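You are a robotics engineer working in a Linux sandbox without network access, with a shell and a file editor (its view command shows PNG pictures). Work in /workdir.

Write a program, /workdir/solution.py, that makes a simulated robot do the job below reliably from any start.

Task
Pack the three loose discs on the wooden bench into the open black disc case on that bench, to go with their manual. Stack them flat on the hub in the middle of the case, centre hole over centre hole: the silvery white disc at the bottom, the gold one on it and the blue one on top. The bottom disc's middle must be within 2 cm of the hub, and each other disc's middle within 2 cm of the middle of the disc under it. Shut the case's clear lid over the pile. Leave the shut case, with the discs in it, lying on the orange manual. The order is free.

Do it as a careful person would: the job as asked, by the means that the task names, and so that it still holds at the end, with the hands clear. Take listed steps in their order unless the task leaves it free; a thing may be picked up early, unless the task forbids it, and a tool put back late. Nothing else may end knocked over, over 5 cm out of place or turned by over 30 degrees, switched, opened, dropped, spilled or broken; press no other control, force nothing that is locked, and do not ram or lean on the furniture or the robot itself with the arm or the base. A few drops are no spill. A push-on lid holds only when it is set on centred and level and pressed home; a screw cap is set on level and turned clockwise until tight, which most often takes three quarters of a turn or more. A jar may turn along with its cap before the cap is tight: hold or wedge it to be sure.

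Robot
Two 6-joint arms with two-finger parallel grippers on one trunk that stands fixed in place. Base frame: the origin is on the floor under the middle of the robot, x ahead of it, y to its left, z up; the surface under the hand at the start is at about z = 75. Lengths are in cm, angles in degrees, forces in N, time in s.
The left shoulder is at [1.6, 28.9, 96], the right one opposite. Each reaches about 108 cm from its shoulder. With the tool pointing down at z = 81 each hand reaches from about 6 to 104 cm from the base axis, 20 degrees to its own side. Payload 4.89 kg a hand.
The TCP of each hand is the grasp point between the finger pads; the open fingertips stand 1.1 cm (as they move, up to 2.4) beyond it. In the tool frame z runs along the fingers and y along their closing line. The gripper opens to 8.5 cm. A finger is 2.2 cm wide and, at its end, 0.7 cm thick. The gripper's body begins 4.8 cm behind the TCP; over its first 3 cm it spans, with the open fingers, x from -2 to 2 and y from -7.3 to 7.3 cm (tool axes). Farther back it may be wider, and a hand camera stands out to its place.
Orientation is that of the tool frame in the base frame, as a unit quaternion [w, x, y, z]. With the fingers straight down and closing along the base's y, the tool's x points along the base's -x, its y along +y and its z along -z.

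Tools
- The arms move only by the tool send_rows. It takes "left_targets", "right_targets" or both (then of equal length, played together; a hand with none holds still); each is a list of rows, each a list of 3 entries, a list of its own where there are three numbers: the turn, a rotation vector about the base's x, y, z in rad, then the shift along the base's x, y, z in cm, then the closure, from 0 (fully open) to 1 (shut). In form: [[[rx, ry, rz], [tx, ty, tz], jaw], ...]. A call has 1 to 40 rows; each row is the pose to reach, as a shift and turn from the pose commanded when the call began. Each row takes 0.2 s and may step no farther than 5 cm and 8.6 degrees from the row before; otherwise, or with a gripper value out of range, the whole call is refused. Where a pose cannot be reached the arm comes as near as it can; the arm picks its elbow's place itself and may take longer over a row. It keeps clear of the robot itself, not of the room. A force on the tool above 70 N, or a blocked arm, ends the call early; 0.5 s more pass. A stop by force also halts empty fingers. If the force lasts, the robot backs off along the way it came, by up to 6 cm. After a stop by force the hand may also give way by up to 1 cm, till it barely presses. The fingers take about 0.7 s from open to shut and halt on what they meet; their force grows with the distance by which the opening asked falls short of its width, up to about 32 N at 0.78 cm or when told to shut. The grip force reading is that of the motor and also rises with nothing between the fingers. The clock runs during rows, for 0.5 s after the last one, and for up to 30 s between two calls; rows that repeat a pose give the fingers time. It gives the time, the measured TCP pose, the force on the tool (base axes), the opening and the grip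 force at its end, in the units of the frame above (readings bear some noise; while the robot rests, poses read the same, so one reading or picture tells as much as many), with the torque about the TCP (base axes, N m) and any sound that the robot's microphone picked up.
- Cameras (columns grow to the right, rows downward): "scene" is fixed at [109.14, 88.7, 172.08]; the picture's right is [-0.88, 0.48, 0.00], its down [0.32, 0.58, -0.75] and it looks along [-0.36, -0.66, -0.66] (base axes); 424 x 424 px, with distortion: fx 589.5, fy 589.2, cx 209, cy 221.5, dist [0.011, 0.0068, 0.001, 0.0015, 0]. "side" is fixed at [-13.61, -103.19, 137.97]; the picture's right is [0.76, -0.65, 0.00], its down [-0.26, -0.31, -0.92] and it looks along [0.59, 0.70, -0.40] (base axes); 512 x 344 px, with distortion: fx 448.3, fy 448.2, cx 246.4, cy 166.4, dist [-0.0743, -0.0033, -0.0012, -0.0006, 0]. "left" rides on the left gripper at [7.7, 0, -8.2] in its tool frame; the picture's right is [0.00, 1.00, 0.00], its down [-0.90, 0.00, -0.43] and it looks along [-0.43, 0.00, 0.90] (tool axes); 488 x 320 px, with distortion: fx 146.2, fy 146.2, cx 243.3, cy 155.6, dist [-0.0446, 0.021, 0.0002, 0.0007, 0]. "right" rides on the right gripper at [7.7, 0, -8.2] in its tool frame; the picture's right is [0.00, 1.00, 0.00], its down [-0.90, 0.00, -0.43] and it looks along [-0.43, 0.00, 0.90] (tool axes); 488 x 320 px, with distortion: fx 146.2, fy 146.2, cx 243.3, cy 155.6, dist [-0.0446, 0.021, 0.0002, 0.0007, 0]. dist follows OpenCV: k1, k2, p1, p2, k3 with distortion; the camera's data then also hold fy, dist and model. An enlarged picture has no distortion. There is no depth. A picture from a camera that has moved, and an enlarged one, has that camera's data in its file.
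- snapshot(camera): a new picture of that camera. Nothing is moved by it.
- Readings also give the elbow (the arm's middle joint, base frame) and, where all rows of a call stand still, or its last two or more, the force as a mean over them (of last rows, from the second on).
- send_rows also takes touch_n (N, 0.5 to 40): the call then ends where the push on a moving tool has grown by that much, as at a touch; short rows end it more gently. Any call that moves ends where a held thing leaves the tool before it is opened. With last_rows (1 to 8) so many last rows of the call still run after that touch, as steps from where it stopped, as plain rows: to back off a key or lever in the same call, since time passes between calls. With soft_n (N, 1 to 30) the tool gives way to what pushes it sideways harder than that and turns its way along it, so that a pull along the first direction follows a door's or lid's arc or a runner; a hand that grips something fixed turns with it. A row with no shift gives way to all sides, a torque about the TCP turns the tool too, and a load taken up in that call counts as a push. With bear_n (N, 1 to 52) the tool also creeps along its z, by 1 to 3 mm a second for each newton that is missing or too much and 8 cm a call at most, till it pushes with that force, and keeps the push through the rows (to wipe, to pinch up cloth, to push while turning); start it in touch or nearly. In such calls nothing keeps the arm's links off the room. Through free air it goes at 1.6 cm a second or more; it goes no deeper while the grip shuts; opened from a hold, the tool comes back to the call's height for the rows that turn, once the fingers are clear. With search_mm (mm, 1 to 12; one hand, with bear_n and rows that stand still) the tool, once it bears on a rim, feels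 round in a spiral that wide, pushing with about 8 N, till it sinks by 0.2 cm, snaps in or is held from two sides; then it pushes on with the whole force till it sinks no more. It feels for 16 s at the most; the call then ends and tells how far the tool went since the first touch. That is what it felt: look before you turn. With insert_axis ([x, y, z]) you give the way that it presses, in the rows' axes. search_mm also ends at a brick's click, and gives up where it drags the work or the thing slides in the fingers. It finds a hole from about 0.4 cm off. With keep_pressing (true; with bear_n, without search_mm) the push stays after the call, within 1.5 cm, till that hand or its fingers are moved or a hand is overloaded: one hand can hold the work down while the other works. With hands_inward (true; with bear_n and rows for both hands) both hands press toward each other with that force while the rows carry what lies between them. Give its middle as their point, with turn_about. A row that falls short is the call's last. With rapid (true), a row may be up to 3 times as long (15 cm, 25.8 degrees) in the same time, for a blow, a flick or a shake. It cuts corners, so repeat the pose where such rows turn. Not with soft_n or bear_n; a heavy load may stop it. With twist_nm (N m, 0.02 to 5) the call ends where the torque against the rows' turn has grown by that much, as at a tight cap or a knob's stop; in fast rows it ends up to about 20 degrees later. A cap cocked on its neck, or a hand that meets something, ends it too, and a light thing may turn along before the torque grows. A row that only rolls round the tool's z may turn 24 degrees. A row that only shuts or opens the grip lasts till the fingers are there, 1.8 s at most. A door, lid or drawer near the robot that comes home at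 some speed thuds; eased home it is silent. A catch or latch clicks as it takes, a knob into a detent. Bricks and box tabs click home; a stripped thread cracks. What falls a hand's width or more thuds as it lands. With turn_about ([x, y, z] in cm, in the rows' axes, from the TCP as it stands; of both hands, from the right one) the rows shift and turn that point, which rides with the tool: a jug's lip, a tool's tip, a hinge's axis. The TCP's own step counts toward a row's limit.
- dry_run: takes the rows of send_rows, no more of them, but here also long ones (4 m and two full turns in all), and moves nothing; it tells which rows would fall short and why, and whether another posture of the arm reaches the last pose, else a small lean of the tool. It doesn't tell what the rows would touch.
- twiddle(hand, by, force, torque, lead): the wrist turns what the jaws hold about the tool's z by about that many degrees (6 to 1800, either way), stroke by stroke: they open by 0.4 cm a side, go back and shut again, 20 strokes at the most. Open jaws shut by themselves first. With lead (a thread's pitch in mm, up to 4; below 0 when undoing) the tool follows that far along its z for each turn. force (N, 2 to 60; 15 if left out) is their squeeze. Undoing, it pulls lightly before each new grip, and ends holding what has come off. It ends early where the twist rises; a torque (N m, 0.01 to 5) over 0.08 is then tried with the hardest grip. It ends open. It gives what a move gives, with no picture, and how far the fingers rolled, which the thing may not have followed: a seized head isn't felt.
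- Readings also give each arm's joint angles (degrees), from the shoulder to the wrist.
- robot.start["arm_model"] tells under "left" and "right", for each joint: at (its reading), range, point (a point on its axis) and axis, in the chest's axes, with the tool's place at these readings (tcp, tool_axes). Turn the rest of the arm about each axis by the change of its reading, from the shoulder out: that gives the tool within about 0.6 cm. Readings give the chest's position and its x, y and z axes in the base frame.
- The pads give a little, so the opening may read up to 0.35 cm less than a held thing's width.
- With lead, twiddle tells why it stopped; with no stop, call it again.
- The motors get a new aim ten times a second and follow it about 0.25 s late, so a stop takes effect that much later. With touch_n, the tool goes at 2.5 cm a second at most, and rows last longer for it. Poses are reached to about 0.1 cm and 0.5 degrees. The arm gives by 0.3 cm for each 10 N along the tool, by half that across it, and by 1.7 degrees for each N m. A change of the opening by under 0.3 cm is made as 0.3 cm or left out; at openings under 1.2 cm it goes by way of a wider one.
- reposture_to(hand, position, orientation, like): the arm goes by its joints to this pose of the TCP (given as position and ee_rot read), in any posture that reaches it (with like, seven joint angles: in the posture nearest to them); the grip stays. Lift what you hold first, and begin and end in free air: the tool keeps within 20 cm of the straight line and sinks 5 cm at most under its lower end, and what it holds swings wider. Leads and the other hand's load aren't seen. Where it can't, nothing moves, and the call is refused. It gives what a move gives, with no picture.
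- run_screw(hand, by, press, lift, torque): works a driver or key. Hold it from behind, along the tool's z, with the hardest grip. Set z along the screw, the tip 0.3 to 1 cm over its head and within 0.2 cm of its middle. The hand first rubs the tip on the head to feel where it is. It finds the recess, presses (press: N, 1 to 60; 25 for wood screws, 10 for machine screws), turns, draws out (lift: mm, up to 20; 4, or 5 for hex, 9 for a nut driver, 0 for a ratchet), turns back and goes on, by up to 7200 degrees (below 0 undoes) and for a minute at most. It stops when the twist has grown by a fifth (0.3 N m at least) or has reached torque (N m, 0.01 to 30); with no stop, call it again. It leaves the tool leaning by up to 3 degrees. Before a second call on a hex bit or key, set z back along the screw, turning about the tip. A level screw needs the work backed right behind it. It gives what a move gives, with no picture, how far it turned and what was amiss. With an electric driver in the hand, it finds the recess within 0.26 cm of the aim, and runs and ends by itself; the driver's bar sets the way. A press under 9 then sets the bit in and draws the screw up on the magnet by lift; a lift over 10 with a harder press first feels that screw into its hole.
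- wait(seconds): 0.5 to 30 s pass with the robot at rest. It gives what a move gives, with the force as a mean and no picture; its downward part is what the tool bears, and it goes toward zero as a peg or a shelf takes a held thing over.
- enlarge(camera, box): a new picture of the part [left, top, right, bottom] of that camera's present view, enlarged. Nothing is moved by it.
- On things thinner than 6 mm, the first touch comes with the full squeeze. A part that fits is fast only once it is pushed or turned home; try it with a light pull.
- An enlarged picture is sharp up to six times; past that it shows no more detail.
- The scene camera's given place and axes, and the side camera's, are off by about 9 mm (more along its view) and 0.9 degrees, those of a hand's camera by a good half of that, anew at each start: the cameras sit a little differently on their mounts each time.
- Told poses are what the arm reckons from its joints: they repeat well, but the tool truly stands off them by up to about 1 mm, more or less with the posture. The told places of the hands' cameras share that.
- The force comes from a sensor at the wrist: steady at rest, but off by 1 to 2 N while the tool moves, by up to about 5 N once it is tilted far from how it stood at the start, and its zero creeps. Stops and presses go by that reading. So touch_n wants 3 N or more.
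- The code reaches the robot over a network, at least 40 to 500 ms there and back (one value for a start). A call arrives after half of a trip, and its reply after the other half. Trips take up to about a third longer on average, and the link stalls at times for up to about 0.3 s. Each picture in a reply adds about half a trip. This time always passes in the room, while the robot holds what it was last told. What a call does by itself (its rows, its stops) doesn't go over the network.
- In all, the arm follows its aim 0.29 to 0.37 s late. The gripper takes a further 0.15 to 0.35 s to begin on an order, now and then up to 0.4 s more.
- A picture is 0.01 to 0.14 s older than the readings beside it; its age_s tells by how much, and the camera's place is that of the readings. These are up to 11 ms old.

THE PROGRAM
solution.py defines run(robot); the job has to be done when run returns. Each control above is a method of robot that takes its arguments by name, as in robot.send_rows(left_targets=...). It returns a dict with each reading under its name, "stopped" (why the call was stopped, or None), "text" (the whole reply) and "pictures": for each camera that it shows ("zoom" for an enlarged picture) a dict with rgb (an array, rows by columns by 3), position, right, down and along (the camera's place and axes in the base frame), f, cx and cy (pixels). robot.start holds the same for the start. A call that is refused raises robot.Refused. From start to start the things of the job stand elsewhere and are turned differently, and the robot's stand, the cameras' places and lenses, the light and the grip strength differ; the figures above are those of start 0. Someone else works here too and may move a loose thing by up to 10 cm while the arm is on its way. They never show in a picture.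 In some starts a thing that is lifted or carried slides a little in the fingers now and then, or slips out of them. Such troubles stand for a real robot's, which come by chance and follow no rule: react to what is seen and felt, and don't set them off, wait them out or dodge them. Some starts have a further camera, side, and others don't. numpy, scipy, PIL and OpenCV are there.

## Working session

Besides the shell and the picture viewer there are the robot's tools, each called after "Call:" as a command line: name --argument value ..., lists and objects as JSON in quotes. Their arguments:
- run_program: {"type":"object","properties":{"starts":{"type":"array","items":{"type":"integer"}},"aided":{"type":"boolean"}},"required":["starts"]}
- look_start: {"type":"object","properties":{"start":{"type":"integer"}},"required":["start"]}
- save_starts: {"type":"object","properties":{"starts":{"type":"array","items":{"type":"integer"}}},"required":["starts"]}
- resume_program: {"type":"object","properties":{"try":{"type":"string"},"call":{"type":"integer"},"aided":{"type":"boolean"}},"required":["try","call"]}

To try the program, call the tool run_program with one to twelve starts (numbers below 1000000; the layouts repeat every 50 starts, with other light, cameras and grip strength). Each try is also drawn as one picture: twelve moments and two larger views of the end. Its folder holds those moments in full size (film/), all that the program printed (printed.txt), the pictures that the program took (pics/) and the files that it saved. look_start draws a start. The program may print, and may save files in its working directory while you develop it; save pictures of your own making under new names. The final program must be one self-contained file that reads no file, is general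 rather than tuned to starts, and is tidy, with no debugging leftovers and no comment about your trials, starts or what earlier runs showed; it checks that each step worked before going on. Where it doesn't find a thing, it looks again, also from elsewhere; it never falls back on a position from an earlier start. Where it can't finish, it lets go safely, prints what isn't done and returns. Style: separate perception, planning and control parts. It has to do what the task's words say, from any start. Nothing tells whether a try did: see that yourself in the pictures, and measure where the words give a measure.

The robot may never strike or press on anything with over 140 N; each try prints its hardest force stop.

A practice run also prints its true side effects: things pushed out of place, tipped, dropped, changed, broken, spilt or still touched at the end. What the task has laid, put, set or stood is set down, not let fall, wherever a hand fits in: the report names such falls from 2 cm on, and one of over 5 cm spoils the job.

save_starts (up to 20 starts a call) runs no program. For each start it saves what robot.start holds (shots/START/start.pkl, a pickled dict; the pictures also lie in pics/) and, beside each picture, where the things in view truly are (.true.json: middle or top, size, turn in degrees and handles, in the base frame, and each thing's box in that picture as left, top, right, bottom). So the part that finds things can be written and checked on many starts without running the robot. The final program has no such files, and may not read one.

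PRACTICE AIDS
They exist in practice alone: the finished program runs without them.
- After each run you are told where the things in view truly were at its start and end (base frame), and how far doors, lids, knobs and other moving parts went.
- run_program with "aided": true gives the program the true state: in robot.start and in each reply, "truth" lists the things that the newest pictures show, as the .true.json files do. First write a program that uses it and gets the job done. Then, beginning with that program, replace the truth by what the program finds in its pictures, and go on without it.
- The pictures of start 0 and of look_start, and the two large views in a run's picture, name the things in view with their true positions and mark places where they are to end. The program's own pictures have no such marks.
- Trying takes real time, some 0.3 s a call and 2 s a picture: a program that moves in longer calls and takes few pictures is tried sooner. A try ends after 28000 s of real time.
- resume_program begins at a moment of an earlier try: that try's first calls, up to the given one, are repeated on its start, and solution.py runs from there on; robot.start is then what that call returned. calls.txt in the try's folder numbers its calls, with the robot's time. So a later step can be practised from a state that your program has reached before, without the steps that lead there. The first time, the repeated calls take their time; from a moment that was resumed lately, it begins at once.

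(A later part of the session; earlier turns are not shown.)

Call:
run_program --starts '[1,12]' --aided true

```text
start 1: the program ran to its end; ended at 394 s after 192 calls; force stops 0; side effects: none; picture: runs/012_start1/film.png
truly, at the start (base frame, cm): blank silver disc middle [67.6, 1.1, 75.1], turned 54.0 degrees; silver disc case top [66.6, -31.7, 75.4], turned -23.0 degrees; blank gold disc middle [66.5, 18.4, 75.1], turned 27.0 degrees; library disc middle [64.8, 34.0, 75.1], turned -102.0 degrees; silver disc case lid middle [59.9, -28.1, 82.6], turned to 100.0 degrees (shut 0.0, open 120.0); silver disc case middle [66.2, -31.5, 75.4], turned -28.0 degrees; manual middle [55.7, -50.0, 75.8], turned -90.0 degrees; tape volume knob middle [78.5, 13.3, 77.9], turned to 135.0 degrees (shut 0.0, open 270.0); tape stop key middle [81.3, 14.3, 80.2], slid to -0.0 (shut 0.0, open 0.4); tape play key middle [81.3, 18.5, 80.2], slid to -0.0 (shut 0.0, open 0.4); tape rewind key middle [81.3, 22.7, 80.2], slid to -0.0 (shut 0.0, open 0.4); low c piano key middle [83.8, 3.4, 78.0], turned to -0.0 degrees (shut 0.0, open 4.0); low d piano key middle [83.2, 1.1, 78.0], turned to -0.0 degrees (shut 0.0, open 4.0); low e piano key middle [83.8, -1.2, 78.0], turned to -0.0 degrees (shut 0.0, open 4.0); front contact spring middle [83.9, -43.5, 77.3], slid to -0.0 (shut 0.0, open 0.4); rechargeable battery middle [81.0, -37.5, 75.7], turned -85.0 degrees
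truly, at the end (base frame, cm): blank silver disc middle [55.1, -48.5, 77.1], turned 50.0 degrees; silver disc case top [55.1, -48.5, 77.0], turned -178.0 degrees; blank gold disc middle [55.1, -48.6, 77.2], turned 39.0 degrees; library disc middle [55.0, -48.5, 77.3], turned -107.0 degrees; silver disc case lid middle [54.8, -48.5, 77.5], turned to -0.0 degrees (shut 0.0, open 120.0); silver disc case middle [55.6, -48.6, 77.0], turned 177.0 degrees; manual middle [55.7, -50.0, 75.8], turned -90.0 degrees; front contact spring middle [83.9, -43.5, 77.3], slid to -0.0 (shut 0.0, open 0.4); rechargeable battery middle [81.0, -37.5, 75.7], turned -85.0 degrees; battery charger middle [84.8, -46.0, 76.4], turned -90.0 degrees; rear contact spring middle [86.6, -43.5, 77.3], slid to -0.0 (shut 0.0, open 0.4); trinket dish middle [85.0, -57.0, 76.2], turned -90.0 degrees; rechargeable battery middle [85.0, -37.5, 75.7], turned -97.0 degrees; metronome arm middle [94.0, -57.5, 88.5], turned to 0.0 degrees (shut 0.0, open 35.0); top c piano key middle [84.2, -27.3, 78.0], turned to -0.0 degrees (shut 0.0, open 4.0); high b piano key middle [83.8, -25.2, 78.0], turned to -0.0 degrees (shut 0.0, open 4.0)
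truly, parts that move: silver disc case lid turns from 0 (shut) to 120 (open) degrees: 100 at the start, -0 to 100.3 on the way, -0 at the end; tape volume knob turns from 0 (shut) to 270 (open) degrees: 135 at the start, 135 to 135 on the way, 135 at the end; tape stop key slides from 0 (shut) to 4 (open) mm: -0 at the start, -0 to -0 on the way, -0 at the end; tape play key slides from 0 (shut) to 4 (open) mm: -0 at the start, -0 to -0 on the way, -0 at the end; tape rewind key slides from 0 (shut) to 4 (open) mm: -0 at the start, -0 to -0 on the way, -0 at the end; low c piano key turns from 0 (shut) to 4 (open) degrees: -0 at the start, -0 to -0 on the way, -0 at the end; low d piano key turns from 0 (shut) to 4 (open) degrees: -0 at the start, -0 to -0 on the way, -0 at the end; low e piano key turns from 0 (shut) to 4 (open) degrees: -0 at the start, -0 to -0 on the way, -0 at the end
The discs are in the shut case, which lies on the manual. real 438

start 12: the program ran to its end; ended at 340 s after 182 calls; force stops 0; side effects: none; picture: runs/012_start12/film.png
truly, at the start (base frame, cm): blank silver disc middle [79.3, 0.0, 75.1], turned 0.0 degrees; silver disc case top [68.6, -19.3, 75.4], turned -64.0 degrees; blank gold disc middle [67.1, 19.8, 75.1], turned -95.0 degrees; library disc middle [75.8, 44.0, 75.1], turned -133.0 degrees; silver disc case lid middle [65.8, -12.1, 82.6], turned to 100.1 degrees (shut 0.0, open 120.0); silver disc case middle [68.4, -18.8, 75.4], turned -69.0 degrees; manual middle [65.7, -45.0, 75.8], turned -90.0 degrees
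truly, at the end (base frame, cm): blank silver disc middle [65.0, -44.8, 77.1], turned -3.0 degrees; silver disc case top [65.0, -44.8, 77.0], turned -176.0 degrees; blank gold disc middle [65.0, -44.8, 77.2], turned -97.0 degrees; library disc middle [65.1, -44.8, 77.3], turned -136.0 degrees; silver disc case lid middle [64.7, -44.8, 77.5], turned to -0.0 degrees (shut 0.0, open 120.0); silver disc case middle [65.5, -44.8, 77.0], turned 179.0 degrees; manual middle [65.7, -45.0, 75.8], turned -90.0 degrees; front contact spring middle [93.9, -38.5, 77.3], slid to -0.0 (shut 0.0, open 0.4); rechargeable battery middle [91.0, -32.5, 75.7], turned -85.0 degrees; battery charger middle [94.7, -41.0, 76.4], turned -90.0 degrees; trinket dish middle [95.0, -52.0, 76.2], turned -90.0 degrees; rear contact spring middle [96.6, -38.5, 77.3], slid to -0.0 (shut 0.0, open 0.4); rechargeable battery middle [95.0, -32.5, 75.7], turned -97.0 degrees; metronome arm middle [104.0, -52.5, 88.5], turned to 0.0 degrees (shut 0.0, open 35.0); top c piano key middle [94.2, -22.3, 78.0], turned to -0.0 degrees (shut 0.0, open 4.0); high b piano key middle [93.8, -20.2, 78.0], turned to -0.0 degrees (shut 0.0, open 4.0)
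truly, parts that move: silver disc case lid turns from 0 (shut) to 120 (open) degrees: 100.1 at the start, -0 to 100.3 on the way, -0 at the end; tape play key slides from 0 (shut) to 4 (open) mm: -0 at the start, -0 to -0 on the way, -0 at the end; tape rewind key slides from 0 (shut) to 4 (open) mm: -0 at the start, -0 to -0 on the way, -0 at the end; tape stop key slides from 0 (shut) to 4 (open) mm: -0 at the start, -0 to -0 on the way, -0 at the end; main fader slides from 0 (shut) to 60 (open) mm: 0 at the start, 0 to 0 on the way, 0 at the end; tape player lid turns from 0 (shut) to 90 (open) degrees: -0 at the start, -0 to -0 on the way, -0 at the end; tape fader slides from 0 (shut) to 60 (open) mm: 0 at the start, 0 to 0 on the way, 0 at the end; low c piano key turns from 0 (shut) to 4 (open) degrees: -0 at the start, -0 to -0 on the way, -0 at the end
The discs are in the shut case, which lies on the manual. real 371
```

```bash
cd /workdir && grep -v -E '^[0-9]+ (snap|enla) [^<]*$' runs/012_start1/log.txt | sed -e 's/ send / /; s/review_case\///; s/slide_towards\///; s/bring_to_edge\///; s/ F\[[^]]*\]//' | cut -c1-190 | sed -n 14,200p
```

```text
27 pack/station_case/slide_case/touch/descend_to_touch t53 r n7 p[66.82,-31.66,76.51] w8.51 TOUCH
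## DBG surface 75.44 75.40
28 pack/station_case/slide_case/drag t62 r n40 p[57.92,-14.57,76.51] w8.57 <C ([58.4,-14.4,75.4],-174.0,0)>
29 pack/station_case/slide_case/drag t63 r n2 p[57.64,-14.01,76.49] w8.51 <C ([58.2,-13.9,75.4],-178.0,0)>
30 pack/presser/use/park/fly t68 r n17 p[49.67,-44.97,104.76] w8.51 <C ([58.1,-13.9,75.4],-178.0,0)>
31 pack/locate_case/search/look/fly t72 l n19 p[61.12,-14.04,94.99] w8.51
34 pack/level_hand/park/fly t78 l n19 p[49.75,45.01,105.04] w8.51
35 pack/level_hand/fly t80 r n9 p[50.0,-25.02,108.0] w8.51
36 repo pack/level_hand/reposture t84 r n0 p[42.03,-15.0,102.02] w8.51
37 pack/level_hand t87 r n12 p[45.68,-27.92,75.57] w2.17
38 pack/locate_disc/search/look/fly t92 l n17 p[70.57,1.38,94.92] w8.51
40 pack/slide_disc/touch/fly t97 l n15 p[68.71,1.09,78.44] w3.44
41 pack/slide_disc/touch/descend_to_touch t99 l n7 p[68.76,1.08,77.42] w3.44 TOUCH
## DBG surface 75.22
42 pack/slide_disc/drag t105 l n28 p[55.21,2.7,77.38] w3.44 <S ([57.6,3.6,75.1],53.0,0)>
43 pack/locate_disc/search/look/fly t109 l n15 p[57.14,2.81,94.88] w8.47 <S ([57.5,3.6,75.1],53.0,0)>
45 pack/locate_disc/search/look/fly t112 l n5 p[60.53,3.68,94.97] w8.47
47 pack/slide_disc/touch/fly t116 l n9 p[57.75,3.76,78.41] w3.4
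48 pack/slide_disc/touch/descend_to_touch t118 l n7 p[57.79,3.74,77.45] w3.4 TOUCH <S ([57.6,3.6,75.1],53.0,0)>
## DBG surface 75.25
49 pack/slide_disc/drag t121 l n11 p[54.01,2.78,77.41] w3.4 <S ([54.5,2.8,75.1],54.0,0)>
50 pack/locate_disc/search/look/fly t123 l n9 p[57.08,2.8,94.83] w8.51
52 pack/carry_disc/stand_before/shift t127 r n11 p[46.24,-1.32,75.15] w2.17
53 pack/carry_disc/locate_disc/search/look/fly t129 l n5 p[57.49,2.87,95.03] w8.51
55 pack/carry_disc/pinch/shift t131 r n5 p[48.71,1.27,75.12] w2.17
56 pack/carry_disc/pinch/set_jaw t133 r n3 p[48.71,1.27,75.12] w0.11
57 pack/carry_disc/shift t135 r n4 p[48.65,1.26,76.67] w0.11 <S ([54.4,2.8,76.6],54.0,0)>
58 pack/carry_disc/locate_case/search/look/fly t137 l n9 p[61.14,-13.68,95.0] w8.51
61 pack/carry_disc/shift t141 r n10 p[48.03,-15.51,76.67] w0.11 <S ([53.8,-14.0,76.6],54.0,0)>
63 pack/carry_disc/shift t143 r n4 p[48.08,-15.48,75.93] w0.11 <S ([53.8,-14.0,75.9],54.0,0)>
64 pack/carry_disc/let_go/set_jaw t145 r n3 p[48.08,-15.48,75.93] w1.67
65 pack/carry_disc/let_go/shift t147 r n6 p[45.48,-18.03,75.96] w1.67
66 pack/presser/use/park/stand_before/shift t149 r n6 p[45.71,-27.95,75.57] w1.67
## DBG seat [-3.81  0.05] 0.10 1.00
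69 pack/seat/touch/fly t153 l n9 p[53.86,-13.8,78.04] w8.51
70 pack/seat/touch/descend_to_touch t155 l n7 p[53.86,-13.81,76.98] w8.51 TOUCH <S ([53.8,-13.9,75.9],54.0,0)>
71 pack/seat/drag t159 l n17 p[58.31,-13.71,76.89] w8.51 <S ([57.4,-13.9,75.8],53.0,1)> <C ([58.2,-13.9,75.4],-178.0,0)>
72 pack/locate_case/search/look/fly t162 l n9 p[61.17,-13.7,94.93] w8.51 <S ([57.7,-13.9,75.5],54.0,0)>
## DBG seat [0.09 0.02] 0.02 1.00
77 pack/locate_disc/search/look/fly t167 l n13 p[69.35,18.83,94.98] w8.51
79 pack/slide_disc/touch/fly t172 l n9 p[67.47,18.53,78.45] w3.36
80 pack/slide_disc/touch/descend_to_touch t174 l n7 p[67.47,18.51,77.43] w3.36 TOUCH
## DBG surface 75.23
81 pack/slide_disc/drag t179 l n25 p[55.19,17.88,77.42] w3.4 <G ([55.8,17.8,75.1],29.0,0)>
82 pack/locate_disc/search/look/fly t182 l n9 p[57.13,17.79,94.85] w8.51 <G ([55.7,17.8,75.1],29.0,0)>
84 pack/slide_disc/touch/fly t185 l n9 p[55.76,17.99,78.41] w3.36
85 pack/slide_disc/touch/descend_to_touch t187 l n7 p[55.78,17.98,77.47] w3.4 TOUCH
## DBG surface 75.27
86 pack/slide_disc/drag t189 l n7 p[54.2,17.78,77.43] w3.4 <G ([54.4,17.7,75.1],30.0,0)>
87 pack/locate_disc/search/look/fly t192 l n9 p[56.99,17.83,94.77] w8.47 <G ([54.3,17.7,75.1],30.0,0)>
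89 pack/carry_disc/stand_before/shift t197 r n16 p[46.04,13.56,75.17] w2.07
90 pack/carry_disc/locate_disc/search/look/fly t198 l n5 p[57.3,17.72,95.02] w8.47
92 pack/carry_disc/pinch/shift t201 r n6 p[48.64,16.06,75.13] w2.07
93 pack/carry_disc/pinch/set_jaw t203 r n3 p[48.63,16.06,75.13] w0.11
94 pack/carry_disc/shift t205 r n4 p[48.62,16.07,76.61] w0.11 <G ([54.3,17.7,76.6],30.0,0)>
95 pack/carry_disc/locate_case/search/look/fly t208 l n11 p[61.2,-13.68,95.01] w8.47
96 snap pack/carry_disc/locate_case/search/look/snapshot <G ([54.3,17.7,76.5],30.0,0)>
98 pack/carry_disc/shift t213 r n17 p[48.08,-15.49,76.68] w0.11 <G ([53.8,-12.9,76.6],44.0,0)>
100 pack/carry_disc/shift t216 r n6 p[48.1,-16.61,75.91] w0.11 <G ([53.9,-14.0,75.9],44.0,0)>
101 pack/carry_disc/let_go/set_jaw t217 r n3 p[48.09,-16.61,75.91] w1.67
102 pack/carry_disc/let_go/shift t219 r n6 p[45.54,-19.12,75.95] w1.67
103 pack/presser/use/park/stand_before/shift t221 r n5 p[45.69,-27.98,75.53] w1.67
## DBG seat [-3.82  0.02] 0.07 1.00
106 pack/seat/touch/fly t225 l n9 p[53.86,-13.82,78.04] w8.47
107 pack/seat/touch/descend_to_touch t227 l n7 p[53.87,-13.82,77.0] w8.51 TOUCH
108 pack/seat/drag t231 l n17 p[58.4,-13.73,76.84] w8.47 <G ([57.6,-13.9,75.6],43.0,0)> <C ([58.2,-13.9,75.4],-179.0,0)>
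109 pack/locate_case/search/look/fly t234 l n9 p[61.24,-13.7,94.99] w8.47
## DBG seat [0.01 0.01] 0.03 1.00
114 pack/locate_disc/search/look/fly t240 l n17 p[67.76,34.22,95.03] w8.47
116 pack/slide_disc/touch/fly t244 l n9 p[65.59,34.2,78.34] w3.36
117 pack/slide_disc/touch/descend_to_touch t246 l n7 p[65.65,34.2,77.44] w3.36 TOUCH
## DBG surface 75.24
118 pack/slide_disc/drag t251 l n22 p[54.99,32.86,77.44] w3.36 <B ([56.1,32.9,75.1],-104.0,0)>
119 pack/locate_disc/search/look/fly t254 l n9 p[57.07,32.81,94.82] w8.51
121 pack/slide_disc/touch/fly t257 l n9 p[56.26,32.99,78.45] w3.36
122 pack/slide_disc/touch/descend_to_touch t259 l n7 p[56.26,32.98,77.46] w3.36 TOUCH
## DBG surface 75.26
123 pack/slide_disc/drag t262 l n8 p[54.1,32.78,77.42] w3.4 <B ([54.4,32.7,75.1],-103.0,0)>
124 pack/locate_disc/search/look/fly t264 l n9 p[57.05,32.75,94.8] w8.47 <B ([54.3,32.8,75.1],-103.0,0)>
126 pack/carry_disc/stand_before/shift t270 r n21 p[45.98,28.57,75.18] w2.07
128 pack/carry_disc/pinch/shift t272 r n6 p[48.63,31.13,75.11] w2.07
129 pack/carry_disc/pinch/set_jaw t275 r n3 p[48.63,31.12,75.12] w0.11
130 pack/carry_disc/shift t276 r n4 p[48.61,31.1,76.61] w0.15 <B ([54.3,32.7,76.5],-103.0,0)>
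131 pack/carry_disc/locate_case/search/look/fly t280 l n15 p[61.18,-13.68,95.04] w8.47 <B ([54.3,32.8,76.5],-103.0,0)>
134 pack/carry_disc/shift t287 r n25 p[48.1,-15.54,76.67] w0.15 <B ([53.8,-13.9,76.6],-103.0,0)>
136 pack/carry_disc/shift t289 r n4 p[48.13,-15.67,75.94] w0.15 <B ([53.8,-14.0,75.9],-103.0,0)>
137 pack/carry_disc/let_go/set_jaw t291 r n3 p[48.13,-15.67,75.94] w1.67
138 pack/carry_disc/let_go/shift t293 r n6 p[45.66,-18.11,75.97] w1.67
139 pack/presser/use/park/stand_before/shift t295 r n6 p[45.64,-28.02,75.53] w1.67
## DBG seat [-3.85 -0.02] 0.04 0.99
142 pack/seat/touch/fly t299 l n9 p[53.91,-13.88,78.08] w8.47
143 pack/seat/touch/descend_to_touch t301 l n7 p[53.94,-13.91,77.02] w8.51 TOUCH
144 pack/seat/drag t305 l n17 p[58.31,-13.73,76.93] w8.51 <G ([57.7,-13.9,75.6],43.0,0)> <B ([57.2,-13.9,75.8],-103.0,0)>
145 pack/locate_case/search/look/fly t308 l n9 p[61.16,-13.71,94.87] w8.47
## DBG seat [-0.33  0.02] 0.19 0.79
148 pack/seat/touch/fly t311 l n9 p[57.41,-13.75,78.12] w8.47
149 pack/seat/touch/descend_to_touch t314 l n7 p[57.45,-13.78,76.98] w8.51 TOUCH
150 pack/seat/drag t316 l n6 p[57.97,-13.75,76.85] w8.51 <B ([57.6,-13.9,75.7],-103.0,0)>
151 pack/locate_case/search/look/fly t318 l n9 p[61.22,-13.68,94.95] w8.47
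## DBG seat [-0.05  0.03] 0.04 1.00
156 shut_lid/fly t324 l n9 p[71.77,-9.3,86.67] w0.0
157 shut_lid t328 l n20 p[53.01,-10.86,81.2] w0.0 <L 13>
158 shut_lid t331 l n6 p[52.59,-10.97,78.56] w0.0 heard: click <L 0>
159 shut_lid/descend_to_touch t332 l n5 p[52.6,-10.97,78.4] w0.0 TOUCH <S ([57.8,-13.9,75.5],54.0,0)>
## DBG lid -0.03 True
160 shut_lid/rise t334 l n6 p[52.54,-10.93,95.0] w0.0
161 shelve/locate_case/search/look/fly t338 l n7 p[61.22,-13.73,94.94] w8.51
164 shelve/slide_case/touch/fly t342 l n9 p[57.7,-13.7,78.23] w8.51
165 shelve/slide_case/touch/descend_to_touch t344 l n7 p[57.68,-13.72,77.09] w8.51 TOUCH
## DBG surface 76.02 76.05
166 shelve/slide_case/drag t346 l n10 p[54.62,-14.04,77.06] w8.51 <S ([54.7,-14.2,75.5],52.0,0)> <G ([54.6,-14.2,75.6],42.0,0)> <B ([54.6,-14.2,75.7],-105.0,0)> <C ([55.2,-14.2,75.4],180.0,0
167 shelve/locate_case/search/look/fly t349 l n9 p[57.92,-13.95,94.76] w8.51 <B ([54.5,-14.2,75.7],-105.0,0)> <C ([55.1,-14.2,75.4],180.0,0)>
170 shelve/carry_case/stand_before/shift t352 r n4 p[45.78,-22.7,75.58] w3.0
## DBG manual Shape(centre=array([ 55.67, -49.72]), yaw=np.float64(-0.5582253962790028), half=(6.3, 6.4), radius=0.0) (Shape(centre=array([ 55.77, -48.63]), yaw=np.float64(-2.459843510608059
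174 shelve/carry_case/pinch/shift t355 r n5 p[48.33,-20.17,75.63] w3.0
175 shelve/carry_case/pinch/set_jaw t357 r n3 p[48.32,-20.18,75.61] w1.04 <G ([54.6,-14.2,75.7],42.0,0)> <B ([54.5,-14.2,75.8],-105.0,0)>
## DBG thickness 1.04
176 shelve/carry_case/shift t359 r n6 p[48.29,-20.18,77.89] w1.04 <S ([54.6,-14.2,77.8],52.0,0)> <G ([54.5,-14.2,77.9],42.0,0)> <B ([54.5,-14.2,78.1],-105.0,0)> <C ([55.1,-14.2,77.7],180.0,0
177 shelve/carry_case/shift t364 r n19 p[46.45,-54.81,78.0] w1.04 <S ([52.9,-48.8,77.9],52.0,1)> <G ([52.8,-48.8,78.0],41.0,1)> <B ([52.8,-48.8,78.2],-105.0,1)> <C ([53.3,-48.8,77.8],180.0,1
178 shelve/carry_case/descend_to_touch t366 r n7 p[46.44,-54.79,77.07] w1.04 TOUCH <S ([52.9,-48.8,77.1],52.0,0)> <G ([52.8,-48.8,77.2],41.0,0)> <B ([52.8,-48.8,77.3],-105.0,0)> <C ([53.3,-4
179 shelve/carry_case/let_go/set_jaw t368 r n3 p[46.44,-54.79,77.09] w2.53
180 shelve/carry_case/let_go/shift t370 r n6 p[43.96,-57.34,77.1] w2.53
181 shelve/presser/use/park/fly t375 l n19 p[49.75,45.01,104.99] w8.51
182 shelve/presser/use/shift t377 r n7 p[43.94,-57.28,99.98] w2.53
183 repo shelve/presser/use/reposture t380 r n0 p[54.99,-44.92,100.02] w2.53
184 shelve/locate_case/search/look/fly t382 r n5 p[56.25,-48.69,94.96] w8.51
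187 shelve/centre_on_manual/slide_case/touch/fly t386 r n8 p[52.91,-48.84,79.84] w8.51
188 shelve/centre_on_manual/slide_case/touch/descend_to_touch t388 r n7 p[52.94,-48.87,78.73] w8.51 TOUCH
## DBG surface 77.66 77.65
189 shelve/centre_on_manual/slide_case/drag t390 r n8 p[55.21,-48.61,78.7] w8.51 <S ([55.1,-48.5,77.1],50.0,0)> <G ([55.1,-48.6,77.2],39.0,0)> <B ([55.0,-48.5,77.3],-107.0,0)> <C ([55.6,-48.
190 shelve/locate_case/search/look/fly t393 r n9 p[58.85,-48.61,94.86] w8.51
## The discs are in the shut case, which lies on the manual.
```

View /workdir/runs/012_start1/film.png

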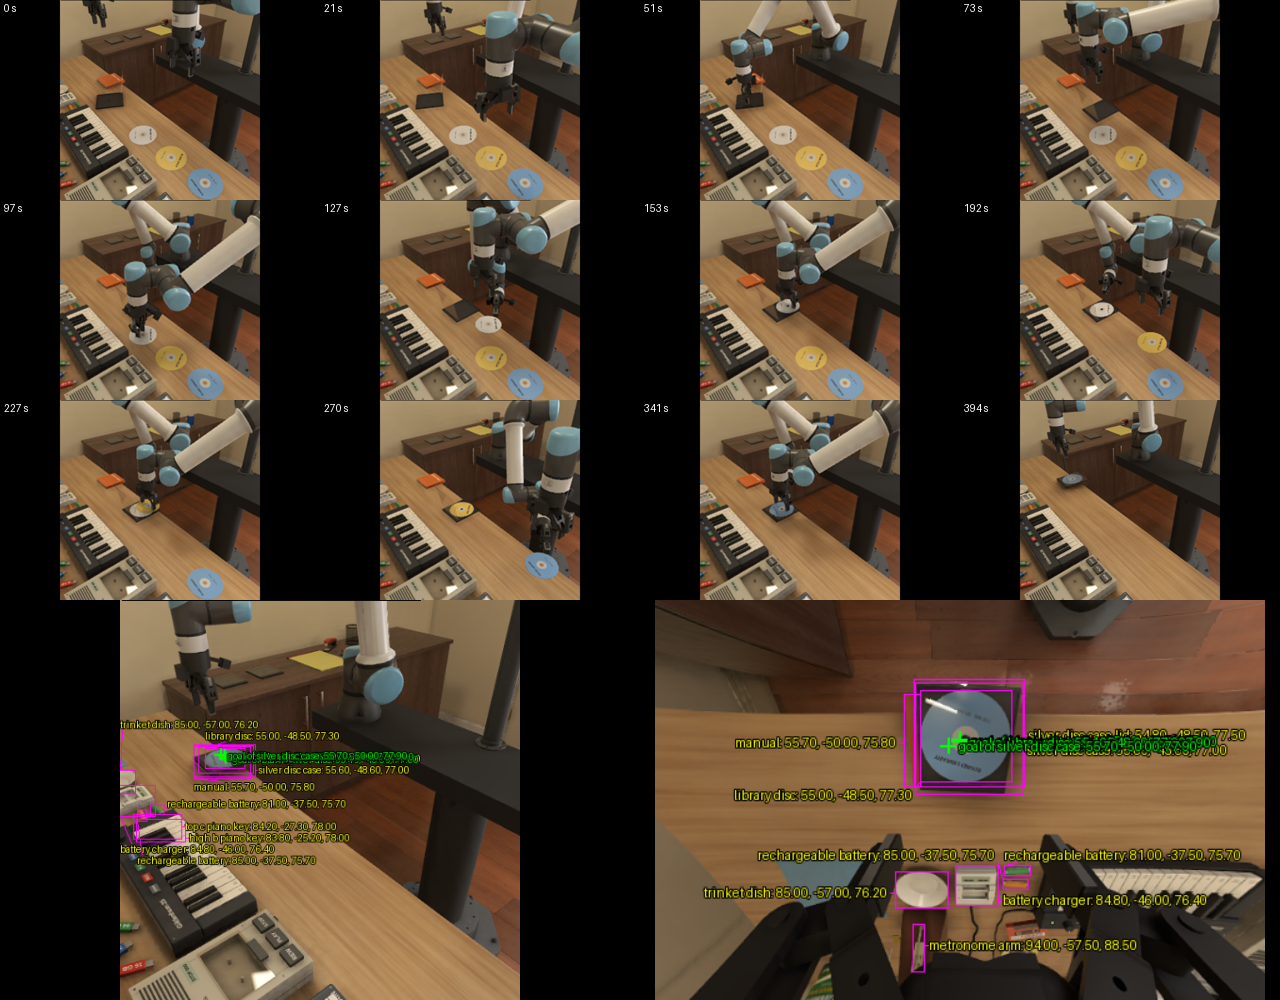

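```bash
cd /workdir; wc -l src/*; cat mk.sh; cat src/a_head.py src/b_perc.py
```

```text
   99 src/a_head.py
  337 src/b_perc.py
  134 src/c_plan.py
  202 src/d_ctrl.py
  436 src/e_task.py
   36 src/z_dbg.py
 1244 total
cd /workdir/src
if [ "$1" = final ]; then cat a_head.py b_perc.py c_plan.py d_ctrl.py e_task.py | grep -v 'print("DBG' > ../solution.py
else cat a_head.py b_perc.py c_plan.py d_ctrl.py e_task.py z_dbg.py > ../solution.py; fi
python3 -m py_compile ../solution.py
"""Pack three discs into their case, shut it and leave it on the manual.

Discs and case are too flat to be gripped where they lie.  A hand that points
down presses on each and slides it a little over the bench's edge; the right
hand, held level, then pinches it by its faces and carries it along the edge.

Lengths are in cm, angles in degrees and forces in N, all in the base frame.
"""
from dataclasses import dataclass, replace

import cv2
import numpy as np
from scipy.ndimage import gaussian_filter1d, map_coordinates, maximum_filter
from scipy.optimize import least_squares
from scipy.spatial.transform import Rotation

# ------------------------------------------------------------ the things

BENCH_Z = 75.0                 # nominal; refined by touch
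BENCH_DEPTH = 25.5             # the free strip between the edge and the gear
DISCS = ("silver", "gold", "blue")      # from the bottom of the pile up
DISC_RADIUS = 6.0
DISC_THICKNESS = 0.12
CASE_HALF = (7.1, 6.45)        # from the hinge to the free side, and across
CASE_HEIGHT = 0.8
SHUT_HEIGHT = 1.05
TRAY_HEIGHT = 0.4
HUB_AHEAD = 0.5                # from the case's middle, towards the free side
SPINE_WIDTH = 1.45
PIVOT_BEHIND, PIVOT_HEIGHT = 6.0, 0.9
LID_LENGTH = 13.3
MANUAL_HALF = (6.3, 6.4)
MANUAL_HEIGHT = 1.6


def heading(angle):
    """The unit vector in the bench's plane at that angle from x."""
    return np.array([np.cos(np.radians(angle)), np.sin(np.radians(angle))])


def wrapped(angle, period=360.0):
    return (angle + period / 2) % period - period / 2


def distance(a, b):
    return float(np.linalg.norm(np.subtract(a, b)))


def at_height(points, z):
    points = np.asarray(points, float)
    heights = np.broadcast_to(z, points.shape[:-1])
    return np.concatenate([points, heights[..., None]], axis=-1)


@dataclass(frozen=True)
class Shape:
    """An outline on the bench: a rectangle, or a circle if it has a radius."""
    centre: np.ndarray
    yaw: float = 0.0
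    half: tuple = (0.0, 0.0)
    radius: float = 0.0

    def axes(self):
        return np.array([heading(self.yaw), heading(self.yaw + 90)])

    def point(self, ahead, left=0.0):
        return self.centre + np.array([ahead, left]) @ self.axes()

    def moved(self, centre, yaw=None):
        return replace(self, centre=np.array(centre, float),
                       yaw=self.yaw if yaw is None else yaw)

    def outline(self, count=96):
        """Points round the outline, and their outward normals."""
        if self.radius:
            normals = heading(np.arange(count) * 360.0 / count).T
            return self.centre + self.radius * normals, normals
        sides = np.array([[1.0, 0], [0, 1], [-1, 0], [0, -1]])
        normals = np.repeat(sides, count // 4, axis=0)
        spread = np.tile(np.linspace(-0.95, 0.95, count // 4), 4)[:, None]
        local = (normals + spread * np.abs(normals[:, ::-1])) * self.half
        return self.centre + local @ self.axes(), normals @ self.axes()

    def gap(self, points):
        """How far the points lie outside the outline (below 0: inside)."""
        beyond = np.abs((points - self.centre) @ self.axes().T) - self.half
        outside = np.linalg.norm(np.maximum(beyond, 0), axis=-1)
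        return outside + np.minimum(beyond.max(axis=-1), 0) - self.radius


def disc_at(centre):
    return Shape(np.array(centre, float), radius=DISC_RADIUS)


def hub_of(case):
    """A case's yaw points from its hinge to its free side."""
    return case.point(HUB_AHEAD)


# ------------------------------------------------------------ perception
#
# Everything is measured on the plane that a thing lies in, from the hand
# cameras.  A tint is (log green, log red/green, log green/blue); those of the
# things are taken against the bench's wood, which cancels light and colour cast.

WOOD_TINT, WOOD_SPREAD = np.array([4.8, 0.27, 0.41]), np.array([0.5, 0.08, 0.1])
DISC_TINTS = {"silver": (0.43, -0.21, -0.31),
              "gold": (0.35, -0.09, 0.22),
              "blue": (0.24, -0.43, -0.52)}
DISC_SPREAD = np.array([0.5, 0.08, 0.14])
CASE_TINT, CASE_SPREAD = np.array([-0.75, -0.19, -0.28]), np.array([0.45, 0.09, 0.11])
MANUAL_TINT, MANUAL_SPREAD = np.array([-0.15, 0.43, 0.36]), np.array([0.4, 0.11, 0.25])
CELL = 0.25                    # grid of the plans in which things are sought
FINGERS_FROM = 0.11            # the fingers hide rays that slope down more


def tint(rgb):
    red, green, blue = np.moveaxis(np.log(rgb + 8.0), -1, 0)
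    return np.stack([green, red - green, green - blue], axis=-1)


def likeness(tints, wanted, spread):
    return np.exp(-0.5 * (((tints - wanted) / spread) ** 2).sum(axis=-1))


class View:
    """A hand camera's picture, with the error of its mount taken out."""

    def __init__(self, picture, mount):
        self.lens = picture
        self.rgb = np.asarray(picture["rgb"], np.float32)
        told = np.column_stack([picture[axis] for axis in ("right", "down", "along")])
        self.position = np.asarray(picture["position"]) + told @ mount[:3]
        self.axes = told @ Rotation.from_rotvec(mount[3:]).as_matrix()
        self.wood = None

    def project(self, points):
        """Columns and rows of the points, and whether they are in clear view."""
        local = (points - self.position) @ self.axes
        depth = np.maximum(local[..., 2], 1e-3)
        x, y = local[..., 0] / depth, local[..., 1] / depth
        clear = (y < FINGERS_FROM) & (np.hypot(x, y) < 2.2)
        k1, k2, p1, p2, k3 = self.lens.get("dist", np.zeros(5))
        r2 = x * x + y * y
        bulge = 1 + r2 * (k1 + r2 * (k2 + r2 * k3))
        x, y = (x * bulge + 2 * p1 * x * y + p2 * (r2 + 2 * x * x),
                y * bulge + p1 * (r2 + 2 * y * y) + 2 * p2 * x * y)
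        column = self.lens["f"] * x + self.lens["cx"]
        row = self.lens.get("fy", self.lens["f"]) * y + self.lens["cy"]
        rows, columns = self.rgb.shape[:2]
        clear &= (column >= 1) & (column <= columns - 2) & (row >= 1) & (row <= rows - 2)
        return column, row, clear

    def sample(self, points):
        """The colours at the points, and whether they are in clear view."""
        column, row, clear = self.project(points)
        where = [np.where(clear, row, 0), np.where(clear, column, 0)]
        channels = [map_coordinates(self.rgb[..., k], where, order=1) for k in range(3)]
        return np.stack(channels, axis=-1), clear

    def plan(self, x_from, x_to, z, half_width=48.0):
        """The plane at height z as seen from above: places, tints, visibility."""
        ys = self.position[1] + np.arange(-half_width, half_width, CELL)
        places = np.stack(np.meshgrid(np.arange(x_from, x_to, CELL), ys, indexing="ij"), axis=-1)
        rgb, clear = self.sample(at_height(places, z))
        return places, tint(rgb), clear

    def pixel_size(self, point):
        return distance(point, self.position) / self.lens["f"]

    def box_round(self, centre, z, half):
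        """The part of the picture that holds a level circle about the centre."""
        rim = centre + half * heading(np.arange(0, 360, 15)).T
        column, row, _ = self.project(at_height(rim, z))
        rows, columns = self.rgb.shape[:2]
        return [int(np.clip(column.min(), 0, columns - 21)), int(np.clip(row.min(), 0, rows - 21)),
                int(np.clip(column.max(), 20, columns - 1)), int(np.clip(row.max(), 20, rows - 1))]


def wood_tint(tints):
    """The commonest tint near that of wood."""
    wood, spread = WOOD_TINT, WOOD_SPREAD
    for _ in range(5):
        weights = likeness(tints, wood, spread) + 1e-9
        wood, spread = weights @ tints / weights.sum(), WOOD_SPREAD * 0.7
    return wood


def trace_outline(view, points, normals, span, measure):
    """Along each normal, where within the span the measure rises most steeply.

    Gives those offsets, and the steepness (0 where the view is not clear)."""
    pitch = 0.04
    offsets = np.arange(-span - 0.5, span + 0.5, pitch)
    rgb, clear = view.sample(points[:, None] + offsets[:, None] * at_height(normals, 0)[:, None])
    blur = max(0.06, 0.6 * view.pixel_size(points.mean(axis=0)))
    slope = gaussian_filter1d(measure(rgb), blur / pitch, axis=1, order=1, mode="nearest") / pitch
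    best = np.argmax(np.where(np.abs(offsets) <= span, slope, -np.inf), axis=1)
    before, peak, after = (slope[np.arange(len(best)), best + k] for k in (-1, 0, 1))
    shift = np.clip(0.5 * (after - before) / np.maximum(2 * peak - before - after, 1e-9), -1, 1)
    return offsets[best] + pitch * shift, np.where(clear.all(axis=1), np.maximum(peak, 0), 0)


def unlike_inside(rgb):
    return np.sqrt(np.linalg.norm(rgb - np.median(rgb[:, :8], axis=1)[:, None], axis=-1) + 40)


def warmth(rgb):
    return np.maximum((rgb[..., 0] - rgb[..., 2]) / (rgb[..., 0] + rgb[..., 2] + 80), 0.03)


def unlike_orange(rgb):
    return (rgb[..., 1] - rgb[..., 0]) / (rgb[..., 0] + rgb[..., 1] + 16)


@dataclass
class Fit:
    shape: Shape
    support: float             # the share of the outline that was seen in place
    growth: float              # by how much it stands outside its known size
    points: np.ndarray


def fit_outline(view, shape, bottom, top, measure, span=0.8):
    """Draws a flat thing's outline onto its silhouette in the view."""
    growth = 0.0
    for span, tolerance in ((span, 0.3), (0.45, 0.15), (0.3, 0.1)):
        points, normals = shape.outline()
        points = points + growth * normals
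        faces_camera = ((view.position[:2] - points) * normals).sum(axis=1) > 0
        points = at_height(points, np.where(faces_camera, bottom, top))
        offsets, steepness = trace_outline(view, points, normals, span, measure)
        sharp = steepness > 0.15 * np.percentile(steepness, 80)
        arms = points[:, :2] - shape.centre
        turning = arms[:, 0] * normals[:, 1] - arms[:, 1] * normals[:, 0]
        effects = np.column_stack([normals, turning, np.ones(len(points))])
        step = np.zeros(4)
        for scale in np.geomspace(span, tolerance, 8):
            weights = sharp / (1 + ((offsets - effects @ step) / scale) ** 2) ** 2
            weighted = effects.T * weights
            step = np.linalg.solve(weighted @ effects + 0.05 * np.eye(4), weighted @ offsets)
        shape = shape.moved(shape.centre + step[:2], shape.yaw + np.degrees(step[2]))
        growth += step[3]
    slack = max(0.1, 0.7 * view.pixel_size(points.mean(axis=0)))
    inliers = sharp & (np.abs(offsets - effects @ step) < slack)
    seen = points + offsets[:, None] * at_height(normals, 0)
    return Fit(shape, float(inliers.mean()), growth, seen[inliers])


def find_edge(view, bench_z):
    """The x of the bench's front edge, or None."""
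    places, tints, clear = view.plan(35.0, 90.0, bench_z)
    xs = places[:, 0, 0]
    if clear[xs > 50].mean() < 0.2:
        return None
    wood = wood_tint(tints[clear & (places[..., 0] > 50)])
    woody = likeness(tints, wood, (0.4, 0.05, 0.08)) * clear
    share = woody.sum(axis=1) / np.maximum(clear.sum(axis=1), 1)
    band = int(3.0 / CELL)
    rises = [share[k:k + band].mean() - share[k - band:k].mean()
             if clear[k - band:k + band].mean(axis=1).min() > 0.2 and xs[k] < 75 else 0.0
             for k in range(band, len(xs) - band)]
    if max(rises) < 0.15:
        return None
    rough = xs[band + int(np.argmax(rises))]
    ys = view.position[1] + np.linspace(-25, 25, 101)
    points = at_height(np.column_stack([np.full_like(ys, rough), ys]), bench_z)
    outward = np.tile([-1.0, 0.0], (len(ys), 1))
    offsets, steepness = trace_outline(view, points, outward, 1.0, unlike_inside)
    return rough - float(np.median(offsets[steepness > 0])) if (steepness > 0).sum() > 20 else rough


def bench_plan(view, edge, z):
    """The plan of the free strip, its tints taken against the wood."""
    places, tints, clear = view.plan(edge - 12, edge + BENCH_DEPTH + 4, z)
    if view.wood is None:
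        on_bench = clear & (places[..., 0] > edge + 1) & (places[..., 0] < edge + BENCH_DEPTH)
        view.wood = wood_tint(tints[on_bench]) if on_bench.any() else WOOD_TINT
    return places, tints - view.wood, clear


def kernel_places(half):
    steps = np.arange(-half, half + CELL / 2, CELL)
    return np.stack(np.meshgrid(steps, steps, indexing="ij"), axis=-1)


def correlate(image, kernel):
    return cv2.filter2D(image.astype(np.float32), -1, kernel.astype(np.float32),
                        borderType=cv2.BORDER_CONSTANT)


def disc_colour(view, disc, z):
    """Which disc lies uppermost within this outline, and on what share of it."""
    directions = heading(np.arange(0, 360, 10)).T
    label = disc.centre + np.concatenate([radius * directions for radius in (3, 4.2, 5.3)])
    rgb, clear = view.sample(at_height(label, z))
    tints = tint(rgb) - view.wood
    likes = np.array([likeness(tints, DISC_TINTS[name], DISC_SPREAD) for name in DISCS])
    wooden = likeness(tints, 0.0, (0.6, 0.08, 0.14))
    counted = clear & (likes.max(axis=0) > np.maximum(0.02, wooden))
    votes = np.bincount(likes.argmax(axis=0)[counted], minlength=len(DISCS))
    return DISCS[votes.argmax()], votes.max() / len(label)


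def find_discs(view, edge, z):
    """The discs that show with their faces at about height z, by name."""
    places, tints, clear = bench_plan(view, edge, z)
    smooth = cv2.GaussianBlur((tints * (1, 2, 2)).astype(np.float32), (0, 0), 1.0)
    along_x, along_y = np.gradient(smooth, axis=(0, 1))
    xx, yy, xy = ((a * b).sum(axis=-1) for a, b in
                  ((along_x, along_x), (along_y, along_y), (along_x, along_y)))
    weight = cv2.erode(clear.astype(np.uint8), np.ones((5, 5))) / (xx + yy + 0.025 ** 2)
    offsets = kernel_places(DISC_RADIUS + 1)
    ring = np.exp(-0.5 * ((np.linalg.norm(offsets, axis=-1) - DISC_RADIUS) / 0.2) ** 2)
    ring /= ring.sum()
    twice = 2 * np.arctan2(offsets[..., 1], offsets[..., 0])
    roundness = (correlate((xx - yy) * weight, ring * np.cos(twice))
                 + correlate(2 * xy * weight, ring * np.sin(twice)))
    peaks = (roundness == maximum_filter(roundness, 5)) & (roundness > 0.25)
    peaks &= (places[..., 0] > edge - 2) & (places[..., 0] < edge + BENCH_DEPTH - 2)
    found, merit = {}, {}
    for centre in places[peaks][np.argsort(-roundness[peaks])][:8]:
        fit = fit_outline(view, disc_at(centre), z, z, unlike_inside)
        name, share = disc_colour(view, fit.shape, z)
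        plausible = fit.support > 0.55 and share > 0.55 and abs(fit.growth) < 0.6
        if plausible and fit.support + share > merit.get(name, 0):
            found[name], merit[name] = fit, fit.support + share
    return found


def true_disc(view, fit):
    """The disc's place, with its height judged from how large it looks."""
    below = view.position[:2]
    return disc_at(below + (fit.shape.centre - below) * DISC_RADIUS / (DISC_RADIUS + fit.growth))


def match_rectangle(places, inside, outside, half, yaws, hollow=0.0):
    """The rectangle that best holds `inside` and has `outside` round it."""
    offsets = kernel_places(np.hypot(*half) + 2)
    best, best_score = None, -np.inf
    for yaw in yaws:
        shape = Shape(np.zeros(2), yaw, half)
        gap = shape.gap(offsets)
        within = (gap < 0) & (np.linalg.norm(offsets, axis=-1) >= hollow)
        around = (gap > 0.3) & (gap < 1.8)
        contrast = within / within.sum() - around / around.sum()
        scores = correlate(inside - 0.3 * outside, contrast)
        index = np.unravel_index(scores.argmax(), scores.shape)
        if scores[index] > best_score:
            best, best_score = shape.moved(places[index]), scores[index]
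    return best, best_score


def fit_case(view, case, base_z, shut=False):
    top = base_z + (SHUT_HEIGHT if shut else CASE_HEIGHT)
    return fit_outline(view, case, base_z, top, warmth, span=1.0)


def find_case(view, edge, base_z, shut=False):
    """The case's outline, or None; which short side has the hinge is left open."""
    places, tints, clear = bench_plan(view, edge, base_z + TRAY_HEIGHT)
    dark = likeness(tints, CASE_TINT, CASE_SPREAD) * clear
    dark *= places[..., 0] < edge + BENCH_DEPTH + 1
    warm = clear & (tints[..., 1] + tints[..., 2] > -0.15)
    rough, score = match_rectangle(places, dark, warm, CASE_HALF, range(0, 180, 6), hollow=5.5)
    if score < 0.25:
        return None
    fits = [fit_case(view, rough.moved(rough.centre, rough.yaw + turn), base_z, shut)
            for turn in (0, 90)]
    fit = max(fits, key=lambda fit: fit.support)
    return fit if fit.support > 0.5 and abs(fit.growth) < 0.9 else None


def hinge_evidence(view, case, base_z):
    """Above 0 if the spine lies at the back of this outline, below 0 if at its front.

    The spine's inner side shows as a line across the tray, and the hub stands
    off the middle, away from the spine."""
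    def brightness(ahead, left, z):
        local = np.stack(np.broadcast_arrays(ahead, left), axis=-1)
        rgb, _ = view.sample(at_height(case.centre + local @ case.axes(), base_z + z))
        return np.log(rgb.mean(axis=-1) + 8)

    def spine(sign):
        ahead = sign * (SPINE_WIDTH - CASE_HALF[0] + np.arange(-0.35, 0.5, 0.04))
        strip = brightness(ahead[:, None], np.linspace(-5.5, 5.5, 110)[None], CASE_HEIGHT)
        return np.abs(np.diff(strip.mean(axis=1))).max()

    def hub(sign):
        angles = heading(np.arange(0, 360, 10))
        inner, outer = (brightness(sign * HUB_AHEAD + radius * angles[0], radius * angles[1], 0.5)
                        for radius in (0.45, 0.8))
        return np.abs(inner - outer).mean()

    return float(np.log(spine(1) / spine(-1)) + np.log(hub(1) / hub(-1)))


def find_manual(view, edge, bench_z):
    top = bench_z + MANUAL_HEIGHT
    places, tints, clear = bench_plan(view, edge, top)
    orange = likeness(tints, MANUAL_TINT, MANUAL_SPREAD) * clear
    orange *= places[..., 0] > edge
    wooden = likeness(tints, 0.0, (0.6, 0.08, 0.14)) * clear
    rough, score = match_rectangle(places, orange, wooden, MANUAL_HALF, range(-45, 45, 5))
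    if score < 0.35:
        return None
    fit = fit_outline(view, rough, top, top, unlike_orange)
    return fit if fit.support > 0.4 and abs(fit.growth) < 0.8 else None


def estimate_mount(sightings):
    """A camera's mount error (shift, turn), from discs seen in several views.

    Each sighting is (view, fit), made with the camera as told."""
    centres, groups = [], []
    for view, fit in sightings:
        near = [k for k, centre in enumerate(centres) if distance(centre, fit.shape.centre) < 2.5]
        if not near:
            centres.append(fit.shape.centre)
        groups.append(near[0] if near else len(centres) - 1)

    def misfit(unknowns):
        shift, turn = unknowns[:3], Rotation.from_rotvec(unknowns[3:6]).as_matrix()
        errors = [0.2 * shift / 0.4, 0.2 * unknowns[3:6] / np.radians(0.4)]
        for (view, fit), group in zip(sightings, groups):
            origin = view.position + view.axes @ shift
            rays = (fit.points - view.position) @ view.axes @ turn.T @ view.axes.T
            hits = origin + rays * ((fit.points[:, 2] - origin[2]) / rays[:, 2])[:, None]
            centre = unknowns[6 + 2 * group:8 + 2 * group]
            errors.append(np.linalg.norm(hits[:, :2] - centre, axis=1) - DISC_RADIUS)
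        return np.concatenate(errors)

    first_guess = np.concatenate([np.zeros(6), *centres])
    return least_squares(misfit, first_guess, loss="soft_l1", f_scale=0.1, x_scale="jac").x[:6]
```

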